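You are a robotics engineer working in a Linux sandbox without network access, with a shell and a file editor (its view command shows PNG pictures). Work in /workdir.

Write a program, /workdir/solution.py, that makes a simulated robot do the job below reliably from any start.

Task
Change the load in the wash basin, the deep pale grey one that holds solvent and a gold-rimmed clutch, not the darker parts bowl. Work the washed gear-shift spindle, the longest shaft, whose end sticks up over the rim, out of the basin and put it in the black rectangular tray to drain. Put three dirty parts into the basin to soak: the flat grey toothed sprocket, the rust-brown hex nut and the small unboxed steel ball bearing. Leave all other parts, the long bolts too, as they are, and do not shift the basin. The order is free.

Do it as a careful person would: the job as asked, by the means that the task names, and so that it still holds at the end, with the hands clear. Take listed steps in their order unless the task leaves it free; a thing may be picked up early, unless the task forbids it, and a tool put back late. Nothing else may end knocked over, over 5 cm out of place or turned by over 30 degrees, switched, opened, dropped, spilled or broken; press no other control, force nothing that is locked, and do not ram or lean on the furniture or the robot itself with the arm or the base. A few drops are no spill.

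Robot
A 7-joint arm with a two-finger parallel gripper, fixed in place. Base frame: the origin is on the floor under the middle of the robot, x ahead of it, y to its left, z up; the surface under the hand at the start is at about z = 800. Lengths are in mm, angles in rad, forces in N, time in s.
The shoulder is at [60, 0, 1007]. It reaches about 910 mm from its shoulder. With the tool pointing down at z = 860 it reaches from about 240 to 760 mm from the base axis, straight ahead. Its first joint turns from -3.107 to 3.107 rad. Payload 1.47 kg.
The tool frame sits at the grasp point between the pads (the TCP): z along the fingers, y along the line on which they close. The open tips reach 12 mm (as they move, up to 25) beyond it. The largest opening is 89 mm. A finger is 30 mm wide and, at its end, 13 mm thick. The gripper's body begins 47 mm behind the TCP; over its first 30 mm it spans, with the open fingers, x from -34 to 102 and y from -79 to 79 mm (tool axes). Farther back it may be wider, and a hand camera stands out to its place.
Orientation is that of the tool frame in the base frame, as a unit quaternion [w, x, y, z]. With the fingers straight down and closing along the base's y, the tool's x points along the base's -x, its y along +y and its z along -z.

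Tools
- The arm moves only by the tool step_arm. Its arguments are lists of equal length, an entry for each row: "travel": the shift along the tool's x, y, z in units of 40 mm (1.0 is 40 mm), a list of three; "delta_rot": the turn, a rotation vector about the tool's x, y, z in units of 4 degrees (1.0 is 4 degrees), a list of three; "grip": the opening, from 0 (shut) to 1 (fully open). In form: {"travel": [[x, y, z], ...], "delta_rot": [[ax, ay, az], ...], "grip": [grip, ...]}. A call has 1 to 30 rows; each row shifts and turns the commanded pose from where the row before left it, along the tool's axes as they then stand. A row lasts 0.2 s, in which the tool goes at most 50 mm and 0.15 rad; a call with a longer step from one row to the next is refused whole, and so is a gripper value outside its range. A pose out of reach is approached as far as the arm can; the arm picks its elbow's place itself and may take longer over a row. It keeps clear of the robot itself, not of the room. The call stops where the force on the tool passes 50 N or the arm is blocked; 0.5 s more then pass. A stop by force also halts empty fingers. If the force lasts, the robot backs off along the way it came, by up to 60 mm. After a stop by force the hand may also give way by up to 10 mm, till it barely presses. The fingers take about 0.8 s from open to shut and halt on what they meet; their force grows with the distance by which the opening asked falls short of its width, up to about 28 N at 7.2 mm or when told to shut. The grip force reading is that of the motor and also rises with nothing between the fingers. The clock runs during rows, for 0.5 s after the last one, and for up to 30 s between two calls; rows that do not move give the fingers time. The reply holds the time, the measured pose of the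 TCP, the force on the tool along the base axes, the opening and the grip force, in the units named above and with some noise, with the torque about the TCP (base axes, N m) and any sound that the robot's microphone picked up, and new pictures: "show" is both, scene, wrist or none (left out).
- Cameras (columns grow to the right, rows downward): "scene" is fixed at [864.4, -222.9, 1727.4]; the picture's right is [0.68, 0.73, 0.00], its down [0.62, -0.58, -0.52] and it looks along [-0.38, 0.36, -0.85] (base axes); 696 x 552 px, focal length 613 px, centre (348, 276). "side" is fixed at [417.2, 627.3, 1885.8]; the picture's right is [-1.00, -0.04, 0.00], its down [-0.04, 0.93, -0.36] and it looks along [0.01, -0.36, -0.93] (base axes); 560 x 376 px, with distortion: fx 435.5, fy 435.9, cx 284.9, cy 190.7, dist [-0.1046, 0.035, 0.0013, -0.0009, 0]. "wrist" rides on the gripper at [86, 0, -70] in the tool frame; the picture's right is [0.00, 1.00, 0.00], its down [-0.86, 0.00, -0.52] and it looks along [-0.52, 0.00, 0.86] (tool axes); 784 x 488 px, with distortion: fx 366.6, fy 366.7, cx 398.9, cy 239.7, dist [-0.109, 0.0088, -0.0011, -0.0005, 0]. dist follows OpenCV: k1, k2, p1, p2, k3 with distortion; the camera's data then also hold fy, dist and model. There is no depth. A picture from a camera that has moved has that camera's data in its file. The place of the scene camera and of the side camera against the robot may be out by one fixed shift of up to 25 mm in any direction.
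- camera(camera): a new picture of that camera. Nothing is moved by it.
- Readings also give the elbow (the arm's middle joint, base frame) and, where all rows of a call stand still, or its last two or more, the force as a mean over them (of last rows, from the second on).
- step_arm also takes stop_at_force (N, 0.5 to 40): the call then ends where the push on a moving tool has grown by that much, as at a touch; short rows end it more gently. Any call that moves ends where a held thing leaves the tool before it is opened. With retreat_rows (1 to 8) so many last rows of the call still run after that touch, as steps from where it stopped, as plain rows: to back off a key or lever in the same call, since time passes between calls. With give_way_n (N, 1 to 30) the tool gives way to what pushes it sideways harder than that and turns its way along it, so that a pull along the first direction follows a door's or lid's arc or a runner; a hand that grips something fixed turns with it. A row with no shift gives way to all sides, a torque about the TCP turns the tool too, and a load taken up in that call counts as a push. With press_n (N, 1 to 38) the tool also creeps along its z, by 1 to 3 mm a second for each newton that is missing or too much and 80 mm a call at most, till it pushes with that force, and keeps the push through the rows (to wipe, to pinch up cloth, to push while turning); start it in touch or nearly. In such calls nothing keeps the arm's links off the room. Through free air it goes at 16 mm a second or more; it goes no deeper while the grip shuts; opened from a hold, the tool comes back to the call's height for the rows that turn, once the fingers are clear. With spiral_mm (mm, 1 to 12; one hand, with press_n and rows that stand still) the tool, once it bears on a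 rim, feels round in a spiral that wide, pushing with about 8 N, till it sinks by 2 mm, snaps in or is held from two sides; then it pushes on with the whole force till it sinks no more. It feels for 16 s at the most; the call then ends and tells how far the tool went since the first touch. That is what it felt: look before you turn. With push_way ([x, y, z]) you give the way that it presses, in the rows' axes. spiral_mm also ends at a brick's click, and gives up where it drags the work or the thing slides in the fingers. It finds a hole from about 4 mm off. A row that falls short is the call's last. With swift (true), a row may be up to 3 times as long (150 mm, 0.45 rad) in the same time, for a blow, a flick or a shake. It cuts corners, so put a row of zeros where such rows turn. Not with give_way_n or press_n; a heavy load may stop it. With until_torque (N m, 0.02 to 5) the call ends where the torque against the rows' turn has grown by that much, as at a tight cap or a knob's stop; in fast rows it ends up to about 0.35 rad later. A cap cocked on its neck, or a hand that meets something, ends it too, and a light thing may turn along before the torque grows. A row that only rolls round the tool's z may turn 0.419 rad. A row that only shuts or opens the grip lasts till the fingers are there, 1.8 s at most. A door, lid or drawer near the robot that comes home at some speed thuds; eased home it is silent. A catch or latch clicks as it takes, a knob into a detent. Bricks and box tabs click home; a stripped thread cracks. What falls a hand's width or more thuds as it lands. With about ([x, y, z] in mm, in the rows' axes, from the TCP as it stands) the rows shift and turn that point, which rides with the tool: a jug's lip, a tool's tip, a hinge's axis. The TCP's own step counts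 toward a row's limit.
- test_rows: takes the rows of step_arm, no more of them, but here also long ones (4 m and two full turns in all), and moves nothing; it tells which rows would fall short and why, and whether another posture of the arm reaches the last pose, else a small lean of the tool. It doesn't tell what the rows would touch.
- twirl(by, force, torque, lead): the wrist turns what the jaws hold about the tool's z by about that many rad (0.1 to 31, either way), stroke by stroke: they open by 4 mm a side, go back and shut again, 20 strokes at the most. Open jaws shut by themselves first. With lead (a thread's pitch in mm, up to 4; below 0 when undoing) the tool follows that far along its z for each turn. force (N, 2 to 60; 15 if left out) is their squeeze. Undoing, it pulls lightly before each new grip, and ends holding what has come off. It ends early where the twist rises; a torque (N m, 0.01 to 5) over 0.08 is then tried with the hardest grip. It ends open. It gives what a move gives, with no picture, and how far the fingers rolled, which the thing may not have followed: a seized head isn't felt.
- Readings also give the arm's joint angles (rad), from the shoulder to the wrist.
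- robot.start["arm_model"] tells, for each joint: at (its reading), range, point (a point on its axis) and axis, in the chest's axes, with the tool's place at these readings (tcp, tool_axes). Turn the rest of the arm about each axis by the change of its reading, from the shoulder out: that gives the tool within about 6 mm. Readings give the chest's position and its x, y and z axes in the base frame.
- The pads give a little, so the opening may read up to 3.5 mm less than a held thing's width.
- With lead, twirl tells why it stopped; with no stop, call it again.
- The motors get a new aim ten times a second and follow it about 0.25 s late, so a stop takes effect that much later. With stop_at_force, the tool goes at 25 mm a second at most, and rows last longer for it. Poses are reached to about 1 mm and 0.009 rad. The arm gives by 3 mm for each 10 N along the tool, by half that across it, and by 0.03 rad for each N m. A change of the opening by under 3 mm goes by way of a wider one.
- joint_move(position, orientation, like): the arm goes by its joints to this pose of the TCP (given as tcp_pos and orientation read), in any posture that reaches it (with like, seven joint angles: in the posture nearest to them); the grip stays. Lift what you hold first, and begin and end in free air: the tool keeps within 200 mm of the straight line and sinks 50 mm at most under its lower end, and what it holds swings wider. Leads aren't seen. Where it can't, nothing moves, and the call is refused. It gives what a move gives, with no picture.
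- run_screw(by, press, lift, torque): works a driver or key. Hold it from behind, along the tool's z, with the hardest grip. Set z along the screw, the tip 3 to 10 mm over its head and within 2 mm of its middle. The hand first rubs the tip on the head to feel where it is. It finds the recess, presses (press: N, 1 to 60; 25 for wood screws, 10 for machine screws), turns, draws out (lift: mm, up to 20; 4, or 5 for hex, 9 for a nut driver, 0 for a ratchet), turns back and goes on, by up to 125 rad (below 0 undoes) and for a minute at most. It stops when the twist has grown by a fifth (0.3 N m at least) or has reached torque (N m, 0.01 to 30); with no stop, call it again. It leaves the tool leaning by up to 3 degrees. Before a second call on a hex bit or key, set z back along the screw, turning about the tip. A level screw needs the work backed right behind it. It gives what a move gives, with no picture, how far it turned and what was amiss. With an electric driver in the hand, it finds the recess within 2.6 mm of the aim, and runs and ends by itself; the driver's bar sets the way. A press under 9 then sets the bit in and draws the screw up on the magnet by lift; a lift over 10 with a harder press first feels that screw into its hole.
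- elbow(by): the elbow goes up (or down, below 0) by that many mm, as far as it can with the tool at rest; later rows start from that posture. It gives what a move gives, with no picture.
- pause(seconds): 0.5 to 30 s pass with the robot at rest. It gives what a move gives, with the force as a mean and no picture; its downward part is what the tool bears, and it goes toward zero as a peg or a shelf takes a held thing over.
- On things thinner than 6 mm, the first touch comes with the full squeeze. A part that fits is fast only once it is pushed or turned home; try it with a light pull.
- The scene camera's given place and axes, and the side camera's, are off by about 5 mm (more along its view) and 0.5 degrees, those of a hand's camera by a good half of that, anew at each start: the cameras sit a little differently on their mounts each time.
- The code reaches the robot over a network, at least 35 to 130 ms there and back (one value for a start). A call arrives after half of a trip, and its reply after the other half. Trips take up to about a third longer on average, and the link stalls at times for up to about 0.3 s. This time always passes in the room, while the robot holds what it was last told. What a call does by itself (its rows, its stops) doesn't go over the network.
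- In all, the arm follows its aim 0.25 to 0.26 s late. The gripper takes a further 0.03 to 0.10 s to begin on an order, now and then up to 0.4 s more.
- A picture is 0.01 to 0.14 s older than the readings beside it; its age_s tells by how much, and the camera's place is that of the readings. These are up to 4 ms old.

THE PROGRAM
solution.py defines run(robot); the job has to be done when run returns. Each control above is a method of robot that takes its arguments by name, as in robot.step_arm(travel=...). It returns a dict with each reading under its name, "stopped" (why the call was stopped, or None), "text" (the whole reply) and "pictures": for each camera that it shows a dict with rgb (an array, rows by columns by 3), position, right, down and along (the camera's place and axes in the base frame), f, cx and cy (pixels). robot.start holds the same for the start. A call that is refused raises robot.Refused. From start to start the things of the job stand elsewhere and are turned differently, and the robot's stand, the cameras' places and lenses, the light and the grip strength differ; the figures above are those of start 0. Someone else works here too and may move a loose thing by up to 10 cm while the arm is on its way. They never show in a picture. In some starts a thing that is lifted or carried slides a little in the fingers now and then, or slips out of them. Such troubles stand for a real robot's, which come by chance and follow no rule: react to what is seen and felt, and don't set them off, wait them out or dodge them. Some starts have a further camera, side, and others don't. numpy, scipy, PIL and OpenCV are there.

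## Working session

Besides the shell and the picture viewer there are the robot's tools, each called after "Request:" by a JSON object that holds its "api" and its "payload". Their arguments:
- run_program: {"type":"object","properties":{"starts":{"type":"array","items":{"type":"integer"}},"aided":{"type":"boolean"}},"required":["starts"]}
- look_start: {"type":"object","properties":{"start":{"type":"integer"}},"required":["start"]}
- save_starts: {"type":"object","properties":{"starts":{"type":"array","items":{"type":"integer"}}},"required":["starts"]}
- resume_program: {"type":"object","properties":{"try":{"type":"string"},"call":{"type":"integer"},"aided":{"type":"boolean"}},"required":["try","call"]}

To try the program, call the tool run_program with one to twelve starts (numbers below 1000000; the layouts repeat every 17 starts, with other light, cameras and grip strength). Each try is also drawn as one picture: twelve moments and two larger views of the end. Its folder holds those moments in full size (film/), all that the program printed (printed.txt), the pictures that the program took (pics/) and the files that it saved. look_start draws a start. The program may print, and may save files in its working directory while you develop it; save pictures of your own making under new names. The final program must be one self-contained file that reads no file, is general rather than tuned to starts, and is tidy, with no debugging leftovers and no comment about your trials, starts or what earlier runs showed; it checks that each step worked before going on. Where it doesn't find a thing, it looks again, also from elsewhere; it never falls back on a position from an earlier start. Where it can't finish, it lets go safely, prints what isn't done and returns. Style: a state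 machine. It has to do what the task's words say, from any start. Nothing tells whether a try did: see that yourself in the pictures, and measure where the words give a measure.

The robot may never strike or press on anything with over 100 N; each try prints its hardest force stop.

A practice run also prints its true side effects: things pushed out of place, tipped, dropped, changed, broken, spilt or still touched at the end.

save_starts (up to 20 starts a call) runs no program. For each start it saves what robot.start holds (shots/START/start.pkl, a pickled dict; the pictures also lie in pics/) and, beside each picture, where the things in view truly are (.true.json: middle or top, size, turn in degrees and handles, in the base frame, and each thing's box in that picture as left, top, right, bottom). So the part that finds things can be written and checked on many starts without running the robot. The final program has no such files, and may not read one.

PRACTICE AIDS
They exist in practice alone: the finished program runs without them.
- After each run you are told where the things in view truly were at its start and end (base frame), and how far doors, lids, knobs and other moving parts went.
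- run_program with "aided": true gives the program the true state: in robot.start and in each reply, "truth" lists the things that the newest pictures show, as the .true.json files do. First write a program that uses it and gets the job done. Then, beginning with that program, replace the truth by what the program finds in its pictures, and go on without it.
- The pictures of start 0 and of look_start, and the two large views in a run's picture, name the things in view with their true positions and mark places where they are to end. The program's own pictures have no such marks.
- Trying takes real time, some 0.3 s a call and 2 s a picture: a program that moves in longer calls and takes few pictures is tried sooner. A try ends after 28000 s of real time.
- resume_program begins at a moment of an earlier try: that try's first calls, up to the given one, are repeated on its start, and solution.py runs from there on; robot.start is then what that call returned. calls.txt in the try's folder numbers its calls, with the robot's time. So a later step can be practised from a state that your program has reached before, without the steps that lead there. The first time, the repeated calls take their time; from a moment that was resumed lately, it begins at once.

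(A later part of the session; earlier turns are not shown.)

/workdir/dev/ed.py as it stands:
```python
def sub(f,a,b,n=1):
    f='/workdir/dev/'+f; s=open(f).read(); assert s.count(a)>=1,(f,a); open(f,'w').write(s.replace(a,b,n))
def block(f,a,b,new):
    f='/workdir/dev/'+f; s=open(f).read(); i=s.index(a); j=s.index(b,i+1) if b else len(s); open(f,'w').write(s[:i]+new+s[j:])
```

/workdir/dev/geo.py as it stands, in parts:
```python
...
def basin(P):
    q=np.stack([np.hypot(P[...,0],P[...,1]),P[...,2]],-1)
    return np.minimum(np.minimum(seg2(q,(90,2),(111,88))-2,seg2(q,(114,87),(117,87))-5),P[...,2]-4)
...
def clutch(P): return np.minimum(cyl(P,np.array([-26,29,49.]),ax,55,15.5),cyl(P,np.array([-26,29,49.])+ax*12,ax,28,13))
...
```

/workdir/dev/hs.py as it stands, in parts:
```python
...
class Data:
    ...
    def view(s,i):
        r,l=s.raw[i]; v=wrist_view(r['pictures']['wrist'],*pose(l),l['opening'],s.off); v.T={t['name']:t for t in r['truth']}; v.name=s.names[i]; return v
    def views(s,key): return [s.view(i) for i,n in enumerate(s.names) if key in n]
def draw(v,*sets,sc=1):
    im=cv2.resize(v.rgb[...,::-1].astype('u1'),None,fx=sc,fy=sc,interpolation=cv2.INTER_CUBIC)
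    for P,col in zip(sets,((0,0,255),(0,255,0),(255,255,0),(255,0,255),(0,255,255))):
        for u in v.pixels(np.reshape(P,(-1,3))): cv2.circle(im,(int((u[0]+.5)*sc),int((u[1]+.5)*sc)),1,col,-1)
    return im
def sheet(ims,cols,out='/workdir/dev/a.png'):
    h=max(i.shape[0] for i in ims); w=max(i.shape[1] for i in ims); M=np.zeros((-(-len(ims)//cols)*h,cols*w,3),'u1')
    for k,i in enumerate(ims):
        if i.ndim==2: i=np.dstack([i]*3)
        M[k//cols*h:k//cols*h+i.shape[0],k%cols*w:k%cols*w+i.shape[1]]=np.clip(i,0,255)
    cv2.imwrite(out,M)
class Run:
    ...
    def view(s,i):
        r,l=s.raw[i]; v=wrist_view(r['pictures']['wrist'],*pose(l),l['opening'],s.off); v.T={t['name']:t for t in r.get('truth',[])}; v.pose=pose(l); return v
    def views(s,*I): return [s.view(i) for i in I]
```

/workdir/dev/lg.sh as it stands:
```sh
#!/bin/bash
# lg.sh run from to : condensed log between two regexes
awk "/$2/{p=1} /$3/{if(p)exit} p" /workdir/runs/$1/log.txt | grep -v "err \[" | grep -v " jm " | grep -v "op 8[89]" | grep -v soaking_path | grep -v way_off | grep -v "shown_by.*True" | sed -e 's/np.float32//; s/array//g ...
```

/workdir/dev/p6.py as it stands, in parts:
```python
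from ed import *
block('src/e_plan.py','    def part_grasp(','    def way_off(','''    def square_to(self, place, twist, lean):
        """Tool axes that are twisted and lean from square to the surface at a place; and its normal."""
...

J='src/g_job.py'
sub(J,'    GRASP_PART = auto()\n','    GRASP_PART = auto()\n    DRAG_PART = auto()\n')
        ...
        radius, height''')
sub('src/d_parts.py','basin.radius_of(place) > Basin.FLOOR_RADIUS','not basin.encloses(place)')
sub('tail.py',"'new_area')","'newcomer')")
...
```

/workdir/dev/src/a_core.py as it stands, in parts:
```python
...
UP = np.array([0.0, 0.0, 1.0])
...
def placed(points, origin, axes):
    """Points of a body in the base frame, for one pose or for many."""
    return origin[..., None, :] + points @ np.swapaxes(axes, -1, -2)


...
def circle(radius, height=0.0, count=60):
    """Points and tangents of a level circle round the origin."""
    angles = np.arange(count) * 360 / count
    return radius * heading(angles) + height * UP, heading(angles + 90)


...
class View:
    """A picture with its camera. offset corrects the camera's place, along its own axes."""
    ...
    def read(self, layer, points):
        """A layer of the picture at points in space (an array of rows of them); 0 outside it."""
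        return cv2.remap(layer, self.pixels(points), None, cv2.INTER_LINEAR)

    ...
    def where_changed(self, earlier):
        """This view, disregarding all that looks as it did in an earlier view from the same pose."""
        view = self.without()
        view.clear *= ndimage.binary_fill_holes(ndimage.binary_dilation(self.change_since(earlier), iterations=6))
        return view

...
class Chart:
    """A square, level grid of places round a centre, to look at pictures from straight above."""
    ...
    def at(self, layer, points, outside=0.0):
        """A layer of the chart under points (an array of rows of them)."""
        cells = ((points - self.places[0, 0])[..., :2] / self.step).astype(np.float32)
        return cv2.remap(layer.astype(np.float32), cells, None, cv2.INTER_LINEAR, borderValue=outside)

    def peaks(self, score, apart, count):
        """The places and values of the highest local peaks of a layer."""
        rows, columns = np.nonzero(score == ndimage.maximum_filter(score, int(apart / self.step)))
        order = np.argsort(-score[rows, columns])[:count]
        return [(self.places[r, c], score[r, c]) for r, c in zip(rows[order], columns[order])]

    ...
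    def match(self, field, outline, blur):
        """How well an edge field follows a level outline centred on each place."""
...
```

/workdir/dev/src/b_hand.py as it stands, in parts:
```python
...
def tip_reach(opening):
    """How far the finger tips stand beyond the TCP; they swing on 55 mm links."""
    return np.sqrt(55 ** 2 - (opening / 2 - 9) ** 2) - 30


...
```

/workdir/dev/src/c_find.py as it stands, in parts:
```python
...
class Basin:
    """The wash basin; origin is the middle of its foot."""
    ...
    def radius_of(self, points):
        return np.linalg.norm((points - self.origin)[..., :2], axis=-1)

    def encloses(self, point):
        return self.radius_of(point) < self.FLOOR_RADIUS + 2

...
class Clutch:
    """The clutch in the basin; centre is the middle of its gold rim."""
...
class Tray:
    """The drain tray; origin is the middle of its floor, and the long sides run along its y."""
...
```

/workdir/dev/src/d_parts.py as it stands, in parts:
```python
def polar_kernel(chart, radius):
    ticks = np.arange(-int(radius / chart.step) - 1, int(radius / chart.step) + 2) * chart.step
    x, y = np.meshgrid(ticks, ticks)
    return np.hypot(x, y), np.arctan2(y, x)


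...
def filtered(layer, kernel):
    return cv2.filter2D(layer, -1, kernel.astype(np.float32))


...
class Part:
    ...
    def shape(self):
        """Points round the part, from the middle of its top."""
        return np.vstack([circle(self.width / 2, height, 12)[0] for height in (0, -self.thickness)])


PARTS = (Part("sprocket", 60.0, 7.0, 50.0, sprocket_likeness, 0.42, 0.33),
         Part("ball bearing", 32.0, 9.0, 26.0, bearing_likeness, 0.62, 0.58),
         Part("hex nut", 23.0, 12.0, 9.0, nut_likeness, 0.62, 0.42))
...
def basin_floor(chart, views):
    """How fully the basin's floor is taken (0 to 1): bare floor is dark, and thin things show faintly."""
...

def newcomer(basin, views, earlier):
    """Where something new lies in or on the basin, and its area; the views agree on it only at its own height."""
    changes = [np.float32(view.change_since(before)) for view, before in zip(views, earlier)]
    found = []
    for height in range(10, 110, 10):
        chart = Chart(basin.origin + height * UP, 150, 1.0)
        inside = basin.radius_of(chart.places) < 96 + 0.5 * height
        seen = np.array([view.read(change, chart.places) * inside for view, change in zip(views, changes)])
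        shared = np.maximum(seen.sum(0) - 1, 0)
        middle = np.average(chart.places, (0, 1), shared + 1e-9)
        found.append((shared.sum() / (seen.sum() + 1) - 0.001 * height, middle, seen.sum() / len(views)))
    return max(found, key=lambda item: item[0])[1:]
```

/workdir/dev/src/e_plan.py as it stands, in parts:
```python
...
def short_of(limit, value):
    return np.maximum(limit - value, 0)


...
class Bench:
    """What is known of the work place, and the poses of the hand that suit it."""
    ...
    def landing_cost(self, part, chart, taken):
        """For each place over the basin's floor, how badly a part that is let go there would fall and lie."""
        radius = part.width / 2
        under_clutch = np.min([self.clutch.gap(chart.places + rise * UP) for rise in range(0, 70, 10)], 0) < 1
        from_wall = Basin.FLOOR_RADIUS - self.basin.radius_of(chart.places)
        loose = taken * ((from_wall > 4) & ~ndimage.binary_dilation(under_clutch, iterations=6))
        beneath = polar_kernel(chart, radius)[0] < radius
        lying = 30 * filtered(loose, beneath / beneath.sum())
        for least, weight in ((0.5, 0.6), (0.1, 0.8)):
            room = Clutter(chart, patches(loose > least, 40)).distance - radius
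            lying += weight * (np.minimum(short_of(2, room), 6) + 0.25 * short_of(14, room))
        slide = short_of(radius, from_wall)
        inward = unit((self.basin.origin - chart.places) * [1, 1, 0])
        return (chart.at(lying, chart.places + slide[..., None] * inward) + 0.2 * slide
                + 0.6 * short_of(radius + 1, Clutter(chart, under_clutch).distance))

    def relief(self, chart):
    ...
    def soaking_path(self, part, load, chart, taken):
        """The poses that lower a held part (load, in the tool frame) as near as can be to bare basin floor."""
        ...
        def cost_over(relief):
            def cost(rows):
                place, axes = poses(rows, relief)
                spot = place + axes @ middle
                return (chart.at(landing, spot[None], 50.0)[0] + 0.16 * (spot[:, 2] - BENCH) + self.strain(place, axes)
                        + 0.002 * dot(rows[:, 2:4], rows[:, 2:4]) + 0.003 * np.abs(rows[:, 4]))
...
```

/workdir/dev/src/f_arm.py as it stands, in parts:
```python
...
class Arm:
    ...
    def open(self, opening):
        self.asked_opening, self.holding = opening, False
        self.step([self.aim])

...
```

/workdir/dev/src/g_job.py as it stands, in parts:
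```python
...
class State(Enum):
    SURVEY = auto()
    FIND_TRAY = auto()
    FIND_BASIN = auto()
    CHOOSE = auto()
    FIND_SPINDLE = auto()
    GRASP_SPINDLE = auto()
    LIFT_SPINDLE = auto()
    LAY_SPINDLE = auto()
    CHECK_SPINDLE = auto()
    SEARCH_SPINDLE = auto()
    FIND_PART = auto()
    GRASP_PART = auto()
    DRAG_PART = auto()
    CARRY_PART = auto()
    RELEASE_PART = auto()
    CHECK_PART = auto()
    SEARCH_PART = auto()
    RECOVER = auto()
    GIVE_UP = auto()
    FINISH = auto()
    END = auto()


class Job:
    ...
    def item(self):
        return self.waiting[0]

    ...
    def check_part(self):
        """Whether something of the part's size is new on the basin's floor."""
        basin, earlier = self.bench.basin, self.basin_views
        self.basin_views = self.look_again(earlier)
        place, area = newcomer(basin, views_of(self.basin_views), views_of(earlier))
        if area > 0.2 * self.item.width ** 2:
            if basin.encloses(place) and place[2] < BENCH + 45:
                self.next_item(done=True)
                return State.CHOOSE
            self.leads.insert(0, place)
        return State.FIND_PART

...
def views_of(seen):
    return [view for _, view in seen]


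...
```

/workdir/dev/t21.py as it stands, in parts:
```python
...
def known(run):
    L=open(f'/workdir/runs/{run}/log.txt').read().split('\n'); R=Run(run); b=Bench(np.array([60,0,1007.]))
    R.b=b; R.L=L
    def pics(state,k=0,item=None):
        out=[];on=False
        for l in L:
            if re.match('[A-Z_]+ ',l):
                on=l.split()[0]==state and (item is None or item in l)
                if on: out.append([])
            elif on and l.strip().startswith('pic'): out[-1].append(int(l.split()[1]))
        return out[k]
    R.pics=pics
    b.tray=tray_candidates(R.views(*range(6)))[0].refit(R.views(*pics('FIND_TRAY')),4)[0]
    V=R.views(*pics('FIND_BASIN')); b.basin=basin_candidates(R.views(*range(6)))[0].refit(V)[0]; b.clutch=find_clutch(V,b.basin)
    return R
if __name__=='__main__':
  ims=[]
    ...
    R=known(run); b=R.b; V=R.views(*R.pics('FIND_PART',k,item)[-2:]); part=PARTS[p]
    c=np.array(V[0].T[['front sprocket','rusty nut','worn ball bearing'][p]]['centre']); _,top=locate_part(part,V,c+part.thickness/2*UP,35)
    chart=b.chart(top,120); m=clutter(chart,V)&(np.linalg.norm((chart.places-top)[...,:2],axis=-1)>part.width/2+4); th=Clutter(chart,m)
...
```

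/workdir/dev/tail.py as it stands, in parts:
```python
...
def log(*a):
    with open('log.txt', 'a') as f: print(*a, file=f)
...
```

View /workdir/dev/a.png

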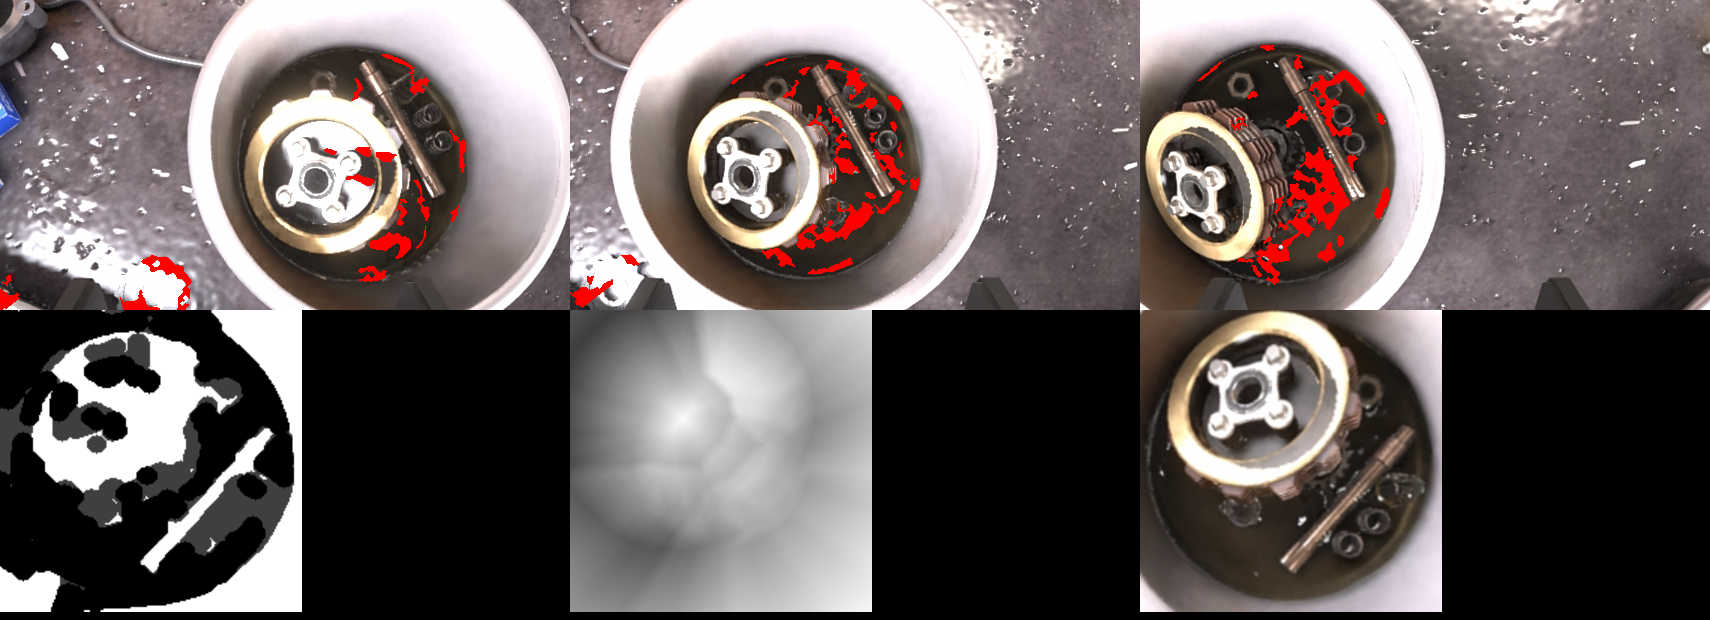

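```bash
cd /workdir/dev; cat > t36.py <<'E'
from t21 import *
def pairs(run):
    R=known(run); last=None; out=[]; cur=None; T={}
    seq=[]
    for l in R.L:
        if re.match('[A-Z_]+ ',l):
            w=l.split(); cur=None
            if w[0] in('FIND_BASIN','CHECK_PART'): cur=[w[0],' '.join(w[2:]),[]]; seq.append(cur)
        elif cur and l.strip().startswith('pic'): cur[2].append(int(l.split()[1]))
    for a,b in zip(seq,seq[1:]):
        if b[0]=='CHECK_PART' and len(b[2])==3:
            name={'sprocket':'front sprocket','ball bearing':'worn ball bearing','hex nut':'rusty nut'}[b[1]]
            V=R.views(*b[2]); t=[v.T[name]['centre'] for v in V if name in v.T]
            out.append((run,b[1],R.b,R.views(*a[2][-3:]),V,np.array(t[-1]) if t else None))
    return out
if __name__=='__main__':
    D=[]
    for run in sorted(os.listdir('/workdir/runs')):
        if run[:3] in('008','009','010','011','012') and os.path.exists(f'/workdir/runs/{run}/log.txt'):
            try: D+=pairs(run)
            except Exception as e: print(run,repr(e))
    for d in D:
        for v in d[3]+d[4]: v.rgb=v.rgb.astype('u1'); v.grey=None; v.blurred={}; v.clear=v.clear.astype('u1')
    pickle.dump([(r,n,b.basin.origin,(b.clutch.centre,b.clutch.axis),[v.__dict__ for v in A],[v.__dict__ for v in B],t) for r,n,b,A,B,t in D],open('/tmp/pairs.pkl','wb'))
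    for r,n,b,A,B,t in D: print(r,n,None if t is None else (t-b.basin.origin).round(),end=' | ')
E
python t36.py
```

```text
008_start11 sprocket [-28. -36.   9.] | 008_start11 hex nut [-71. -21.  10.] | 008_start11 ball bearing [53. 19.  8.] | 008_start12 sprocket [-12. -53.  15.] | 008_start12 hex nut [-59. -45.  10.] | 008_start12 ball bearing [49. 21.  8.] | 008_start2 sprocket [-146.   50.    3.] | 008_start2 hex nut [-29. -64.  10.] | 008_start2 ball bearing [-55. -44.   8.] | 008_start9 sprocket [ -6. -58.  17.] | 008_start9 hex nut [-57. -46.  10.] | 009_start2 sprocket [ -7. -59.  17.] | 009_start2 hex nut [-51. -49.  10.] | 009_start2 ball bearing [49. 20.  8.] | 009_start3 sprocket [ -8. -60.  17.] | 009_start3 hex nut [-57. -49.  10.] | 009_start3 ball bearing [57. 21. 15.] | 009_start5 sprocket [ -9. -55.  16.] | 009_start5 hex nut [-53. -46.  10.] | 009_start5 ball bearing [65. 28. 15.] | 009_start6 sprocket [ -5. -58.  17.] | 009_start6 hex nut [-61. -44.  10.] | 009_start6 ball bearing [60. 22. 15.] | 009_start8 sprocket [-11. -51.  15.] | 009_start8 hex nut [-56. -46.  10.] | 009_start8 ball bearing [49. 18.  8.] | 009_start9 sprocket [ -9. -56.  16.] | 009_start9 hex nut [-58. -51.  16.] | 009_start9 ball bearing [56. 27.  8.] | 010_start0 sprocket [-31. -45.   8.] | 010_start0 ball bearing [52. 24. 13.] | 010_start0 hex nut [-74. -13.  10.] | 010_start1 sprocket [-21. -39.   9.] | 010_start1 ball bearing [-67. -22.   8.] | 010_start1 hex nut [ 74. -31.  16.] | 010_start10 sprocket [-27. -46.   9.] | 010_start10 ball bearing [45. 25.  8.] | 010_start10 hex nut [-74. -16.  10.] | 010_start14 sprocket [-28. -51.   9.] | 010_start14 ball bearing [53. 24.  8.] | 010_start14 hex nut [-66. -29.  10.] | 010_start16 sprocket [-29. -46.   8.] | 010_start16 ball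 bearing [63. 25. 15.] | 010_start16 hex nut [-72. -17.  10.] | 010_start7 sprocket [-42. -31.   8.] | 010_start7 ball bearing [-21. -63.  14.] | 010_start7 hex nut [  0. -40.  10.] | 011_start12 sprocket [-96.  42.  95.] | 011_start12 ball bearing [-112.  -97.   25.] | 011_start12 ball bearing [-36. -59.   8.] | 011_start12 hex nut [ -9. -47.  10.] | 011_start13 ball bearing [-107.   21.    4.] | 011_start13 hex nut None | 011_start15 ball bearing [-173.  -48.   26.] | 011_start15 ball bearing [-48. -51.   9.] | 011_start15 hex nut [-15. -52.  10.] | 011_start4 sprocket [-114.    0.   95.] | 011_start4 ball bearing [-33. -59.   8.] | 011_start4 hex nut [ 57. -53.  15.] | 012_start12 sprocket [-118.   81.   30.] | 012_start12 ball bearing [-32. -62.   8.] | 012_start12 hex nut [-64.  62.  47.] | 012_start13 sprocket [-99.  70.  95.] | 012_start13 sprocket [-98.  71.  95.] | 012_start13 ball bearing [-33. -60.   8.] | 012_start13 hex nut [ -2. -36.  10.] | 012_start15 sprocket [-100.   65.   95.] | 012_start15 sprocket [-137.  144.    3.] | 012_start15 sprocket [-99.  66.  95.] | 012_start15 ball bearing [-130.   49.    4.] | 012_start15 ball bearing [-27. -59.   8.] | 012_start15 hex nut [48. 18. 10.] | 012_start4 sprocket [-153.  120.    3.] | 012_start4 ball bearing [-25. -63.   8.] | 012_start4 hex nut [-61. -46.  10.] | 
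```

```bash
cd /workdir/dev; cat > t37.py <<'E'
from hs import *
def load():
    out=[]
    for r,n,o,c,A,B,t in pickle.load(open('/tmp/pairs.pkl','rb')):
        def mk(d):
            v=View.__new__(View); v.__dict__.update(d); v.rgb=v.rgb.astype('f4'); v.grey=v.rgb.mean(2); v.clear=v.clear.astype('f4'); return v
        yield r,n,Basin(o),Clutch(*c),[mk(a) for a in A],[mk(b) for b in B],t
if __name__=='__main__':
    ims=[]
    want={('012_start4','sprocket'),('012_start4','hex nut'),('012_start4','ball bearing'),('010_start0','sprocket'),('010_start1','hex nut'),('010_start16','hex nut'),('010_start7','sprocket'),('010_start14','hex nut'),('012_start15','hex nut'),('010_start1','sprocket')}
    for r,n,basin,cl,A,B,t in load():
        if (r,n) not in want: continue
        ch=Chart(basin.origin+13*UP,95,1.0)
        a=[v.read(v.rgb,ch.places) for v in A]; b=[v.read(v.rgb,ch.places) for v in B]
        d=[cv2.GaussianBlur(np.log(y+15)-np.log(x+15),(0,0),1) for x,y in zip(a,b)]
        g=lambda x: 255*(x[::-1,:,::-1]/255)**.6
        ims+=[g(a[1]),g(b[1]),128+150*np.median(d,0)[::-1,:,::-1],128+150*np.min(d,0)[::-1,:,::-1]]
    sheet(ims,8)
E
python t37.py
```

```text
(no output)
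```

View /workdir/dev/a.png

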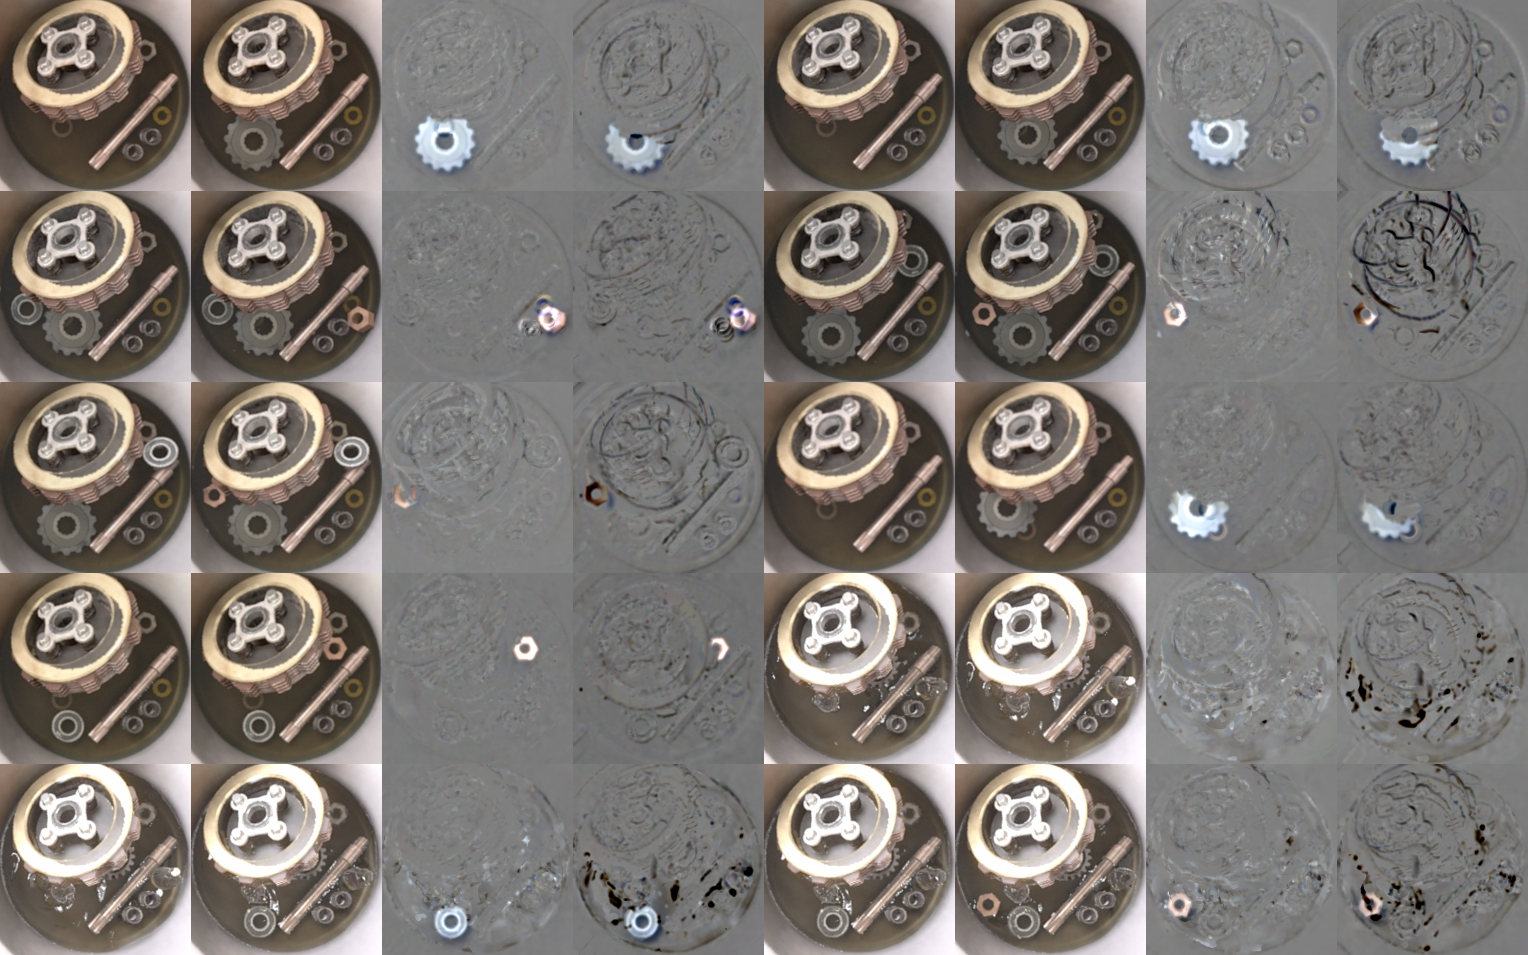

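```bash
cd /workdir/dev; cat > t38.py <<'E'
from t37 import *
def newcomer2(part, basin, views, earlier):
    found = []
    for height in range(12, 110, 8):
        chart = Chart(basin.origin + height * UP, 150, 1.0)
        now, then = (np.log([cv2.GaussianBlur(view.read(view.rgb, chart.places), (0, 0), 1) + 15 for view in seen])
                     for seen in (views, earlier))
        clear = np.array([view.read(view.clear, chart.places) > 0.99 for view in views])
        change = np.median((now - then) * clear[..., None], 0)
        inside = basin.radius_of(chart.places) < 90 + 0.4 * height
        change -= np.median(change[inside], 0)
        disc = polar_kernel(chart, part.width / 2)[0] < part.width / 2
        mean = np.abs(filtered(np.float32(np.clip(change, -0.7, 0.7)), disc / disc.sum())).max(2)
        found += chart.peaks(mean * inside * (1 - 0.002 * height), 30, 1)
    return max(found, key=lambda item: item[1])
P={p.name:p for p in PARTS}
for r,n,basin,cl,A,B,t in load():
    p,s=newcomer2(P[n],basin,B,A); o=basin.origin
    ok=t is not None and basin.encloses(t) and t[2]<830
    print(r[:3],r[9:],n[:4],'IN ' if ok else 'OUT',f'{s:.2f}',(p-o).round().astype(int),'' if t is None else f'{np.linalg.norm((p-t)[:2]):.0f} {t[2]-800:.0f}',end=' | ' if ok else '\n')
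E
python t38.py
```

```text
008 11 spro IN  0.39 [-29 -37  12] 2 9 | 008 11 hex  IN  0.33 [-72 -23  12] 3 10 | 008 11 ball IN  0.51 [54 19 12] 1 8 | 008 12 spro IN  0.58 [-15 -57  12] 5 15 | 008 12 hex  IN  0.54 [-61 -47  12] 3 10 | 008 12 ball IN  0.45 [49 20 12] 1 8 | 008 2 spro OUT 0.02 [-116   32   76] 35 3
008 2 hex  IN  0.57 [-31 -64  12] 2 10 | 008 2 ball IN  0.58 [-57 -44  20] 2 8 | 008 9 spro IN  0.63 [ -7 -60  12] 2 17 | 008 9 hex  IN  0.57 [-59 -47  12] 2 10 | 009 2 spro IN  0.63 [ -8 -61  12] 2 17 | 009 2 hex  IN  0.56 [-52 -48  28] 2 10 | 009 2 ball IN  0.44 [50 19 12] 1 8 | 009 3 spro IN  0.63 [ -7 -61  12] 2 17 | 009 3 hex  IN  0.54 [-58 -48  12] 1 10 | 009 3 ball IN  0.56 [59 24 12] 3 15 | 009 5 spro IN  0.62 [ -9 -57  12] 2 16 | 009 5 hex  IN  0.52 [-53 -47  12] 1 10 | 009 5 ball IN  0.61 [60 28 28] 5 15 | 009 6 spro IN  0.62 [ -6 -60  12] 2 17 | 009 6 hex  IN  0.53 [-62 -44  20] 1 10 | 009 6 ball IN  0.59 [59 24 12] 3 15 | 009 8 spro IN  0.59 [-11 -53  12] 2 15 | 009 8 hex  IN  0.54 [-57 -45  20] 1 10 | 009 8 ball IN  0.45 [50 17 12] 2 8 | 009 9 spro IN  0.64 [-10 -58  12] 3 16 | 009 9 hex  IN  0.66 [-61 -51  12] 3 16 | 009 9 ball IN  0.50 [56 25 12] 2 8 | 010 0 spro IN  0.48 [-33 -46  12] 2 8 | 010 0 ball IN  0.50 [54 23 12] 2 13 | 010 0 hex  IN  0.21 [-78 -15  12] 4 10 | 010 1 spro IN  0.41 [-23 -39  12] 2 9 | 010 1 ball IN  0.36 [-69 -24  12] 2 8 | 010 1 hex  IN  0.60 [ 74 -32  12] 1 16 | 010 10 spro IN  0.50 [-28 -46  12] 1 9 | 010 10 ball IN  0.37 [48 23 12] 3 8 | 010 10 hex  IN  0.22 [-77 -19  12] 4 10 | 010 14 spro IN  0.50 [-28 -49  12] 2 9 | 010 14 ball IN  0.43 [55 25 12] 3 8 | 010 14 hex  IN  0.51 [-66 -28  12] 1 10 | 010 16 spro IN  0.48 [-30 -47  12] 2 8 | 010 16 ball IN  0.59 [62 27 12] 2 15 | 010 16 hex  IN  0.21 [-73 -20  12] 4 10 | 010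 7 spro IN  0.38 [-43 -32  12] 2 8 | 010 7 ball IN  0.58 [-23 -63  20] 2 14 | 010 7 hex  IN  0.55 [  0 -40  12] 0 10 | 011 12 spro OUT 0.32 [-95  46  60] 4 95
011 12 ball OUT 0.04 [-78 -95  84] 34 25
011 12 ball IN  0.55 [-39 -60  12] 3 8 | 011 12 hex  IN  0.52 [-11 -48  12] 2 10 | 011 13 ball OUT 0.06 [-86 -57  36] 81 4
011 13 hex  OUT 0.56 [31  3 28] 
011 15 ball OUT 0.04 [-121  -55  108] 52 26
011 15 ball IN  0.57 [-48 -51  12] 0 9 | 011 15 hex  IN  0.55 [-16 -51  12] 1 10 | 011 4 spro OUT 0.28 [-118    2   84] 4 95
011 4 ball IN  0.57 [-35 -59  12] 2 8 | 011 4 hex  IN  0.58 [ 57 -51  12] 2 15 | 012 12 spro OUT 0.25 [88 65 52] 207 30
012 12 ball IN  0.56 [-34 -63  12] 2 8 | 012 12 hex  OUT 0.44 [-67  66  36] 5 47
012 13 spro OUT 0.26 [-100   71   92] 1 95
012 13 spro OUT 0.05 [121  47 100] 221 95
012 13 ball IN  0.56 [-34 -59  20] 1 8 | 012 13 hex  IN  0.49 [ -2 -37  12] 1 10 | 012 15 spro OUT 0.28 [-102   67   92] 3 95
012 15 spro OUT 0.27 [-102   66   92] 86 3
012 15 spro OUT 0.25 [-101   67   92] 2 95
012 15 ball OUT 0.05 [118  36  84] 248 4
012 15 ball IN  0.55 [-28 -58  12] 1 8 | 012 15 hex  IN  0.55 [49 19 12] 1 10 | 012 4 spro OUT 0.05 [-67 -28  12] 172 3
012 4 ball IN  0.50 [-27 -61  20] 2 8 | 012 4 hex  IN  0.43 [-62 -46  12] 1 10 | 
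```

```bash
cd /workdir/dev; cp -r src old/v3; python - <<'E'
from ed import *
block('src/d_parts.py','def newcomer(',None,'''def newcomer(part, basin, views, earlier):
    """Where a patch of the part's size has changed most in or on the basin, and by how much.

    The views agree on a thing only at its own height, and not at all on the solvent's ripples.
    """
    found = []
    for height in range(12, 110, 8):
        chart = Chart(basin.origin + height * UP, 150, 1.0)
        now, then = (np.log([cv2.GaussianBlur(view.read(view.rgb, chart.places), (0, 0), 1) + 15 for view in seen])
                     for seen in (views, earlier))
        clear = np.array([view.read(view.clear, chart.places) > 0.99 for view in views])
        inside = basin.radius_of(chart.places) < 90 + 0.4 * height
        change = np.median((now - then) * clear[..., None], 0)
        change = np.clip(change - np.median(change[inside], 0), -0.7, 0.7)
        disc = polar_kernel(chart, part.width / 2)[0] < part.width / 2
        strength = np.abs(filtered(change, disc / disc.sum())).max(2)
        found += chart.peaks(strength * inside * (1 - 0.002 * height), 30, 1)
    return max(found, key=lambda item: item[1])
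''')
sub('src/g_job.py','''        place, area = newcomer(basin, views_of(self.basin_views), views_of(earlier))
        if area > 0.2 * self.item.width ** 2:''','''        place, change = newcomer(self.item, basin, views_of(self.basin_views), views_of(earlier))
        if change > 0.12:''')
sub('src/e_plan.py','''        return (chart.at(lying, chart.places + slide[..., None] * inward) + 0.2 * slide
''','''        return (chart.at(lying, chart.places + slide[..., None] * inward) + 0.2 * slide
                + 5 * short_of(0.4 * radius, from_wall)
''')
sub('src/e_plan.py','chart.at(landing, spot[None], 50.0)[0]','chart.at(landing, spot[None], 500.0)[0]')
E
cat > t39.py <<'E'
from t37 import *
P={p.name:p for p in PARTS}; ims=[]
seen=set()
for r,n,basin,cl,A,B,t in load():
    if n!='sprocket' or r in seen or r[:3]<'010': continue
    seen.add(r)
    b=Bench(np.array([60,0,1007.])); b.basin,b.clutch=basin,cl; b.tray=Tray(np.array([492,400,805.]),np.eye(3))
    part=P[n]; floor=Chart(basin.origin+10*UP,100,1.0); taken=basin_floor(floor,A)
    L=b.landing_cost(part,floor,taken)
    load_=part.shape()*[1,1,-1]+[0,0,tip_reach(60)-7]
    t0=time.time(); path=b.soaking_path(part,load_,floor,taken); s=placed(load_,*path[-1]).mean(0)-basin.origin
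    print(r,[((p-basin.origin)[:2],round(-v,1)) for p,v in floor.peaks(-L,25,3)],s.round(),path[-1][1][:,2],len(path),round(time.time()-t0,1),(t-basin.origin).round())
    im=255*(A[1].read(A[1].rgb,floor.places)[...,::-1]/255)**.6; im=np.ascontiguousarray(im.astype('u1')); cv2.circle(im,(int(100+s[0]),int(100+s[1])),30,(0,0,255))
    ims+=[im[::-1],taken[::-1]*255,L[::-1]*6]
sheet(ims,6)
E
python t39.py
```

```text
010_start0 [(array([-40., -59.]), np.float64(16.7)), (array([-76.,  -7.]), np.float64(21.4)), (array([24., 13.]), np.float64(23.9))] [-38. -58.  70.] [ 0.07 -0.06 -1.  ] 7 8.6 [-31. -45.   8.]
010_start1 [(array([-40., -59.]), np.float64(16.4)), (array([-76.,  -9.]), np.float64(20.9)), (array([26., 13.]), np.float64(23.2))] [-38. -58.  69.] [ 0.05 -0.17 -0.98] 7 10.3 [-21. -39.   9.]
010_start10 [(array([-40., -59.]), np.float64(16.6)), (array([-76.,  -8.]), np.float64(21.3)), (array([24., 12.]), np.float64(24.2))] [-38. -58.  69.] [ 0.06 -0.01 -1.  ] 7 10.2 [-27. -46.   9.]
010_start14 [(array([-36., -60.]), np.float64(16.1)), (array([-76.,  -9.]), np.float64(21.4)), (array([25., 11.]), np.float64(22.3))] [-35. -60.  65.] [ 0.08 -0.26 -0.96] 7 10.2 [-28. -51.   9.]
010_start16 [(array([-40., -60.]), np.float64(16.6)), (array([-76.,  -7.]), np.float64(21.5)), (array([22.,  9.]), np.float64(23.5))] [-38. -58.  68.] [ 0.07 -0.05 -1.  ] 7 10.3 [-29. -46.   8.]
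010_start7 [(array([-39., -59.]), np.float64(16.5)), (array([-76.,  -9.]), np.float64(21.4)), (array([24., 13.]), np.float64(24.0))] [-38. -58.  70.] [ 0.07 -0.06 -1.  ] 7 9.8 [-42. -31.   8.]
011_start12 [(array([-39., -58.]), np.float64(16.0)), (array([-76.,  -8.]), np.float64(20.9)), (array([24., 14.]), np.float64(24.5))] [-38. -58.  70.] [ 0.06 -0.05 -1.  ] 7 10.2 [-96.  42.  95.]
011_start4 [(array([-39., -60.]), np.float64(16.3)), (array([-76.,  -9.]), np.float64(21.4)), (array([24., 13.]), np.float64(23.8))] [-36. -58.  66.] [ 0.07  0.21 -0.98] 7 10.3 [-114.    0.   95.]
012_start12 [(array([-59., -49.]), np.float64(20.5)), (array([-76.,  -9.]), np.float64(20.9)), (array([-32.,  70.]), np.float64(29.1))] [-71.  -8.  79.] [ 0.2  -0.03 -0.98] 6 8.6 [-118.   81.   30.]
012_start13 [(array([-61., -47.]), np.float64(21.3)), (array([-76.,  -9.]), np.float64(21.4)), (array([-32.,  70.]), np.float64(28.9))] [-71.  -7.  80.] [ 0.21 -0.01 -0.98] 6 8.7 [-99.  70.  95.]
012_start15 [(array([-40., -59.]), np.float64(16.7)), (array([-76.,  -8.]), np.float64(21.7)), (array([25., 13.]), np.float64(24.5))] [-38. -58.  70.] [ 0.07 -0.03 -1.  ] 7 10.4 [-100.   65.   95.]
012_start4 [(array([-40., -59.]), np.float64(17.6)), (array([-76.,   3.]), np.float64(23.2)), (array([63., 25.]), np.float64(27.1))] [-37. -57.  67.] [ 0.05  0.21 -0.98] 7 9.6 [-153.  120.    3.]
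```

View /workdir/dev/a.png

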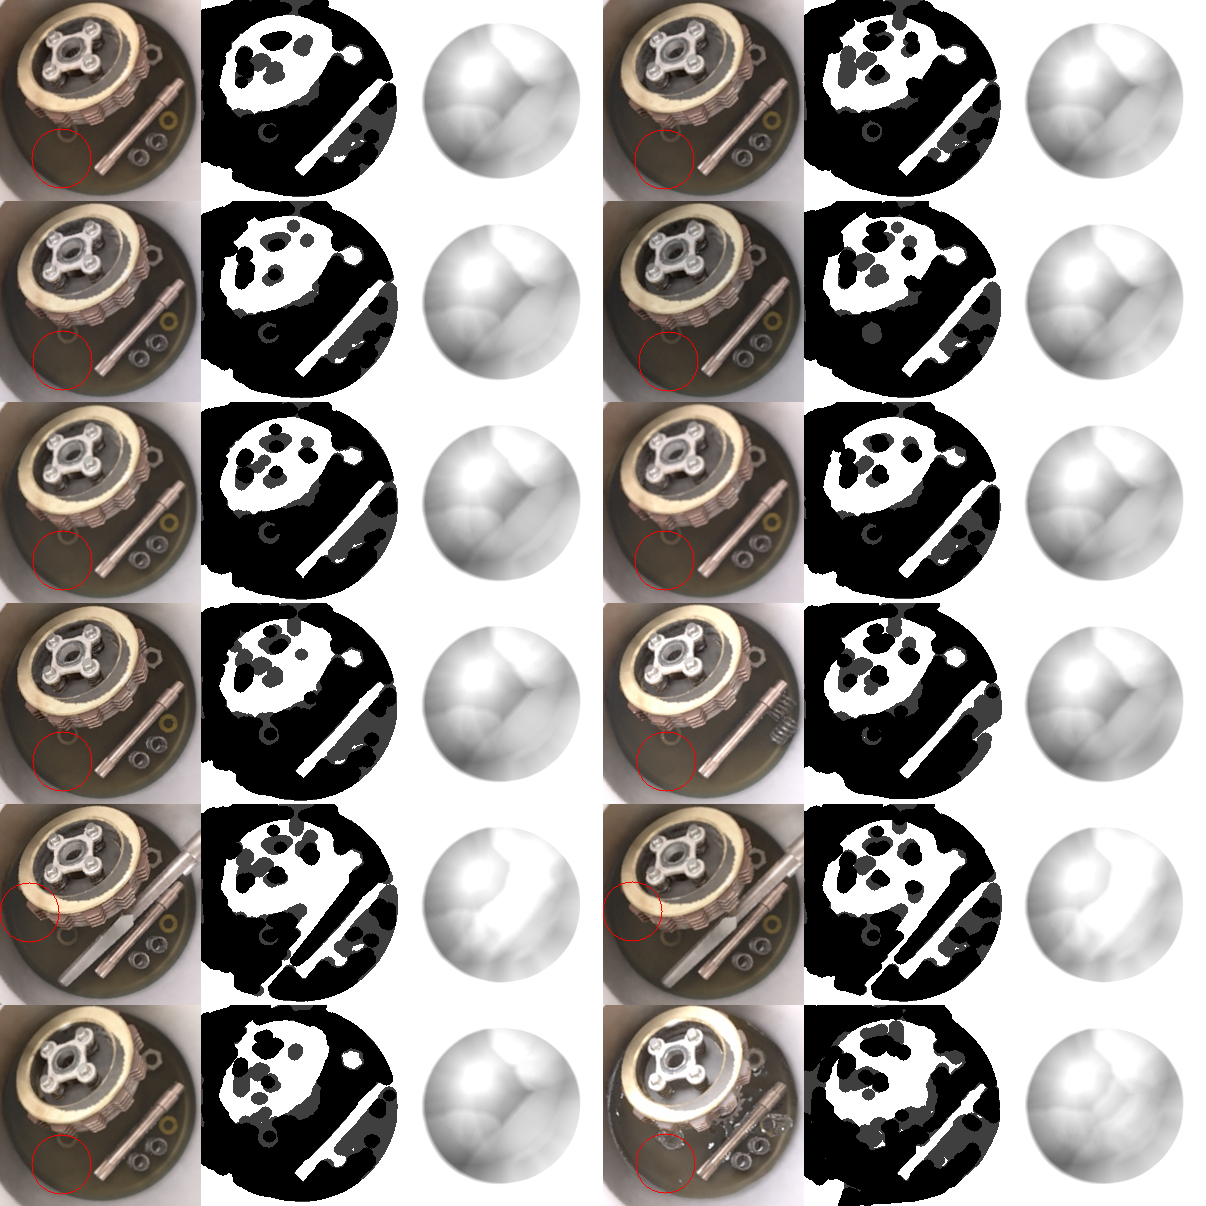

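```bash
cd /workdir/dev; grep -h soaking_path ../runs/010_start{0,1,14}/log.txt | cut -c1-200; grep -h -i thud ../runs/010_start*/log.txt | cut -c1-200; ./lg.sh 012_start13 '^LAY_SP' '^GIVE_UP' 220 | head -40;  ./lg.sh 012_start12 '^LAY_SP' '^GIVE_UP' 220 | head -20
```

```text
    soaking_path [8.1] array([-39.17, -58.09,  62.58]) [ 0.08 -0.14 -0.99] 7
    soaking_path [7.4] array([52.68, 20.66, 36.06]) [ 0.35  0.41 -0.84] 8
    soaking_path [6.7] array([-79.03, -15.33,  60.43]) [ 0.02  0.14 -0.99] 7
    soaking_path [7.7] array([-39.72, -58.93,  61.75]) [ 0.05 -0.22 -0.97] 7
    soaking_path [6.7] array([-76.05, -25.12,  63.22]) [ 0.03  0.09 -1.  ] 7
    soaking_path [8.0] array([ 63.72, -38.12,  21.2 ]) [ 0.43 -0.19 -0.88] 9
    soaking_path [6.9] array([-36.14, -60.52,  58.34]) [ 0.07 -0.24 -0.97] 7
    soaking_path [7.8] array([52.48, 20.42, 32.58]) [ 0.32  0.43 -0.84] 9
    soaking_path [7.1] array([-75.09, -20.97,  61.26]) [ 0.02  0.13 -0.99] 7
LAY_SPINDLE 97.5 spindle
 . 46 fault 102.2 [666.5, 317.6, 1011.5] F [-0.3, -0.1, -0.5] op 0.0  INJECTED the held thing left the tool 
SEARCH_SPINDLE 102.2 spindle
 pic 13 TRUE gear-shift spindle [631.0, 224.0, 812.0] 90.0 15
 pic 14 pic 15 pic 16 find_spindle [6.0] None 
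FIND_SPINDLE 122.8 spindle
 pic 17 pic 18 pic 19 find_clutch [1.3] Clutch(centre=([772.71, 189.98, 859.15]), axis=([-0.41, 0.38, 0.82])) 
 find_spindle [5.7] Spindle(origin=([961.34, 248.23, 790.4 ]), axes=([[-0.69, -0.04, 0.72], [-0.72, -0.09, -0.69], [ 0.1 , -0.99, 0.03]])) 
GRASP_SPINDLE 139.4 spindle
 spindle_grasp [12.1] [829.5 111.43 826.57] [ 0.33 0.37 -0.87] -6.836174431412701
FIND_SPINDLE 139.4 spindle
 pic 20 pic 21 pic 22 find_clutch [1.2] Clutch(centre=([771.92, 190.29, 861.37]), axis=([-0.43, 0.42, 0.8 ])) 
 find_spindle [5.6] Spindle(origin=([958.5 , 250.73, 794.97]), axes=([[-0.68, 0.02, 0.73], [-0.72, -0.13, -0.68], [ 0.09, -0.99, 0.1 ]])) 
GRASP_SPINDLE 167.8 spindle
 spindle_grasp [11.8] [839.33 124.89 821.24] [ 0.31 0.3 -0.9 ] -11.867703860991696
FIND_SPINDLE 167.8 spindle
 pic 23 pic 24 pic 25 find_clutch [1.3] Clutch(centre=([771.91, 190.41, 861.25]), axis=([-0.44, 0.41, 0.8 ])) 
 find_spindle [5.5] Spindle(origin=([955.16, 254.97, 806.5 ]), axes=([[-0.67, 0.01, 0.74], [-0.74, -0.05, -0.67], [ 0.03, -1. , 0.03]])) 
GRASP_SPINDLE 195.9 spindle
 spindle_grasp [11.6] [829.75 112.22 830.73] [ 0.23 0.4 -0.89] -4.33730431472236
FIND_SPINDLE 195.9 spindle
 pic 26 pic 27 pic 28 find_clutch [1.3] Clutch(centre=([772.64, 190.28, 858.98]), axis=([-0.41, 0.38, 0.83])) 
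 find_spindle [5.7] Spindle(origin=([961.16, 248.37, 790.42]), axes=([[-0.69, -0.04, 0.72], [-0.72, -0.09, -0.69], [ 0.1 , -0.99, 0.03]])) 
GRASP_SPINDLE 223.7 spindle
 spindle_grasp [9.4] [833.84 114.81 826.72] [ 0.25 0.35 -0.9 ] -7.479853617003982
FIND_SPINDLE 223.7 spindle
 pic 29 pic 30 pic 31 find_clutch [1.3] Clutch(centre=([772.09, 190.21, 861.34]), axis=([-0.43, 0.42, 0.8 ])) 
 find_spindle [5.3] Spindle(origin=([773.01, -0. , 729.7 ]), axes=([[ 0.47, -0.37, 0.8 ], [ 0.77, -0.28, -0.58], [ 0.44, 0.89, 0.16]])) 
GRASP_SPINDLE 249.5 spindle
 spindle_grasp [11.7] [853.66 132.85 821.14] [ 0.47 0.77 -0.43] -6.956338734078258
FIND_SPINDLE 249.5 spindle
 pic 32 pic 33 pic 34 find_clutch [1.3] Clutch(centre=([771.99, 190.35, 860.99]), axis=([-0.43, 0.41, 0.8 ])) 
 find_spindle [5.5] Spindle(origin=([954.85, 255.18, 807.84]), axes=([[-0.67, 0.01, 0.75], [-0.75, -0.04, -0.66], [ 0.02, -1. , 0.03]])) 
GRASP_SPINDLE 277.1 spindle
 spindle_grasp [11.8] [834.54 116.22 829.55] [ 0.25 0.46 -0.85] -6.05794314034199
LAY_SPINDLE 122.2 spindle
 . 55 fault 127.1 [709.2, 431.2, 1009.3] F [0.4, 0.2, -0.4] op 0.0  INJECTED the held thing left the tool 
SEARCH_SPINDLE 127.1 spindle
 pic 16 TRUE gear-shift spindle [706.0, 359.0, 820.0] 57.0 60
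 pic 17 pic 18 pic 19 find_spindle [7.3] None 
FIND_SPINDLE 146.4 spindle
 pic 20 pic 21 pic 22 find_clutch [1.2] Clutch(centre=([770.58, 239.32, 859.96]), axis=([-0.42, 0.42, 0.8 ])) 
 find_spindle [5.5] Spindle(origin=([767.98, 322.44, 986.47]), axes=([[-0.51, -0.84, 0.18], [-0.28, 0.36, 0.89], [-0.81, 0.4 , -0.42]])) 
GRASP_SPINDLE 165.2 spindle
 spindle_grasp [11.8] [667.28 266.63 854.88] [ 0.77 0.49 -0.41] 8.577083391186607
 tray_berth [2.8] [498.24 530.5 843.85] [ 0.32 0.01 -0.95]
 . 77 step9 194.9 [612.4, 232.6, 933.0] F [0.3, -0.6, 0.2] op 30.3  
 . 78 step10g5 197.5 [613.6, 231.7, 883.1] F [-1.0, -0.3, 0.2] op 30.3  
 pic 23 . 81 step18g4 202.7 [667.4, 267.4, 859.0] F [0.5, -0.5, 0.1] op 30.3  the forearm leant on something, up to 20 N
 . 82 step1 203.8 [667.4, 267.6, 861.5] F [-0.4, -0.2, 0.4] op 0.1  
 . 83 step1 205.0 [667.0, 268.4, 860.1] F [0.1, 0.0, 0.2] op 30.0  
 . 84 step7 206.9 [613.4, 232.1, 882.8] F [-0.1, 0.1, 0.1] op 30.0  the forearm leant on something, up to 25 N
FIND_SPINDLE 206.9 spindle
 pic 24 pic 25 pic 26 find_clutch [1.3] Clutch(centre=([770.74, 239. , 860.74]), axis=([-0.42, 0.43, 0.8 ])) 
 find_spindle [5.5] Spindle(origin=([742.66, 48.19, 746.39]), axes=([[ 0.59, -0.38, 0.71], [ 0.75, -0.09, -0.66], [ 0.32, 0.92, 0.23]])) 
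```

```bash
cd /workdir/dev; cat > t40.py <<'E'
from t21 import *
ims=[]
for run in ('012_start13','012_start12'):
    R=known(run); I=R.pics('SEARCH_SPINDLE'); O=R.views(*range(6))
    for v in R.views(*I):
        o=min(O,key=lambda o:np.linalg.norm(o.eye-v.eye)); w=v.where_changed(o)
        im=draw(v); im[w.clear<.5]=im[w.clear<.5]*.55; ims.append(cv2.resize(im,None,fx=.55,fy=.55))
sheet(ims,4)
E
python t40.py
```

```text
(no output)
```

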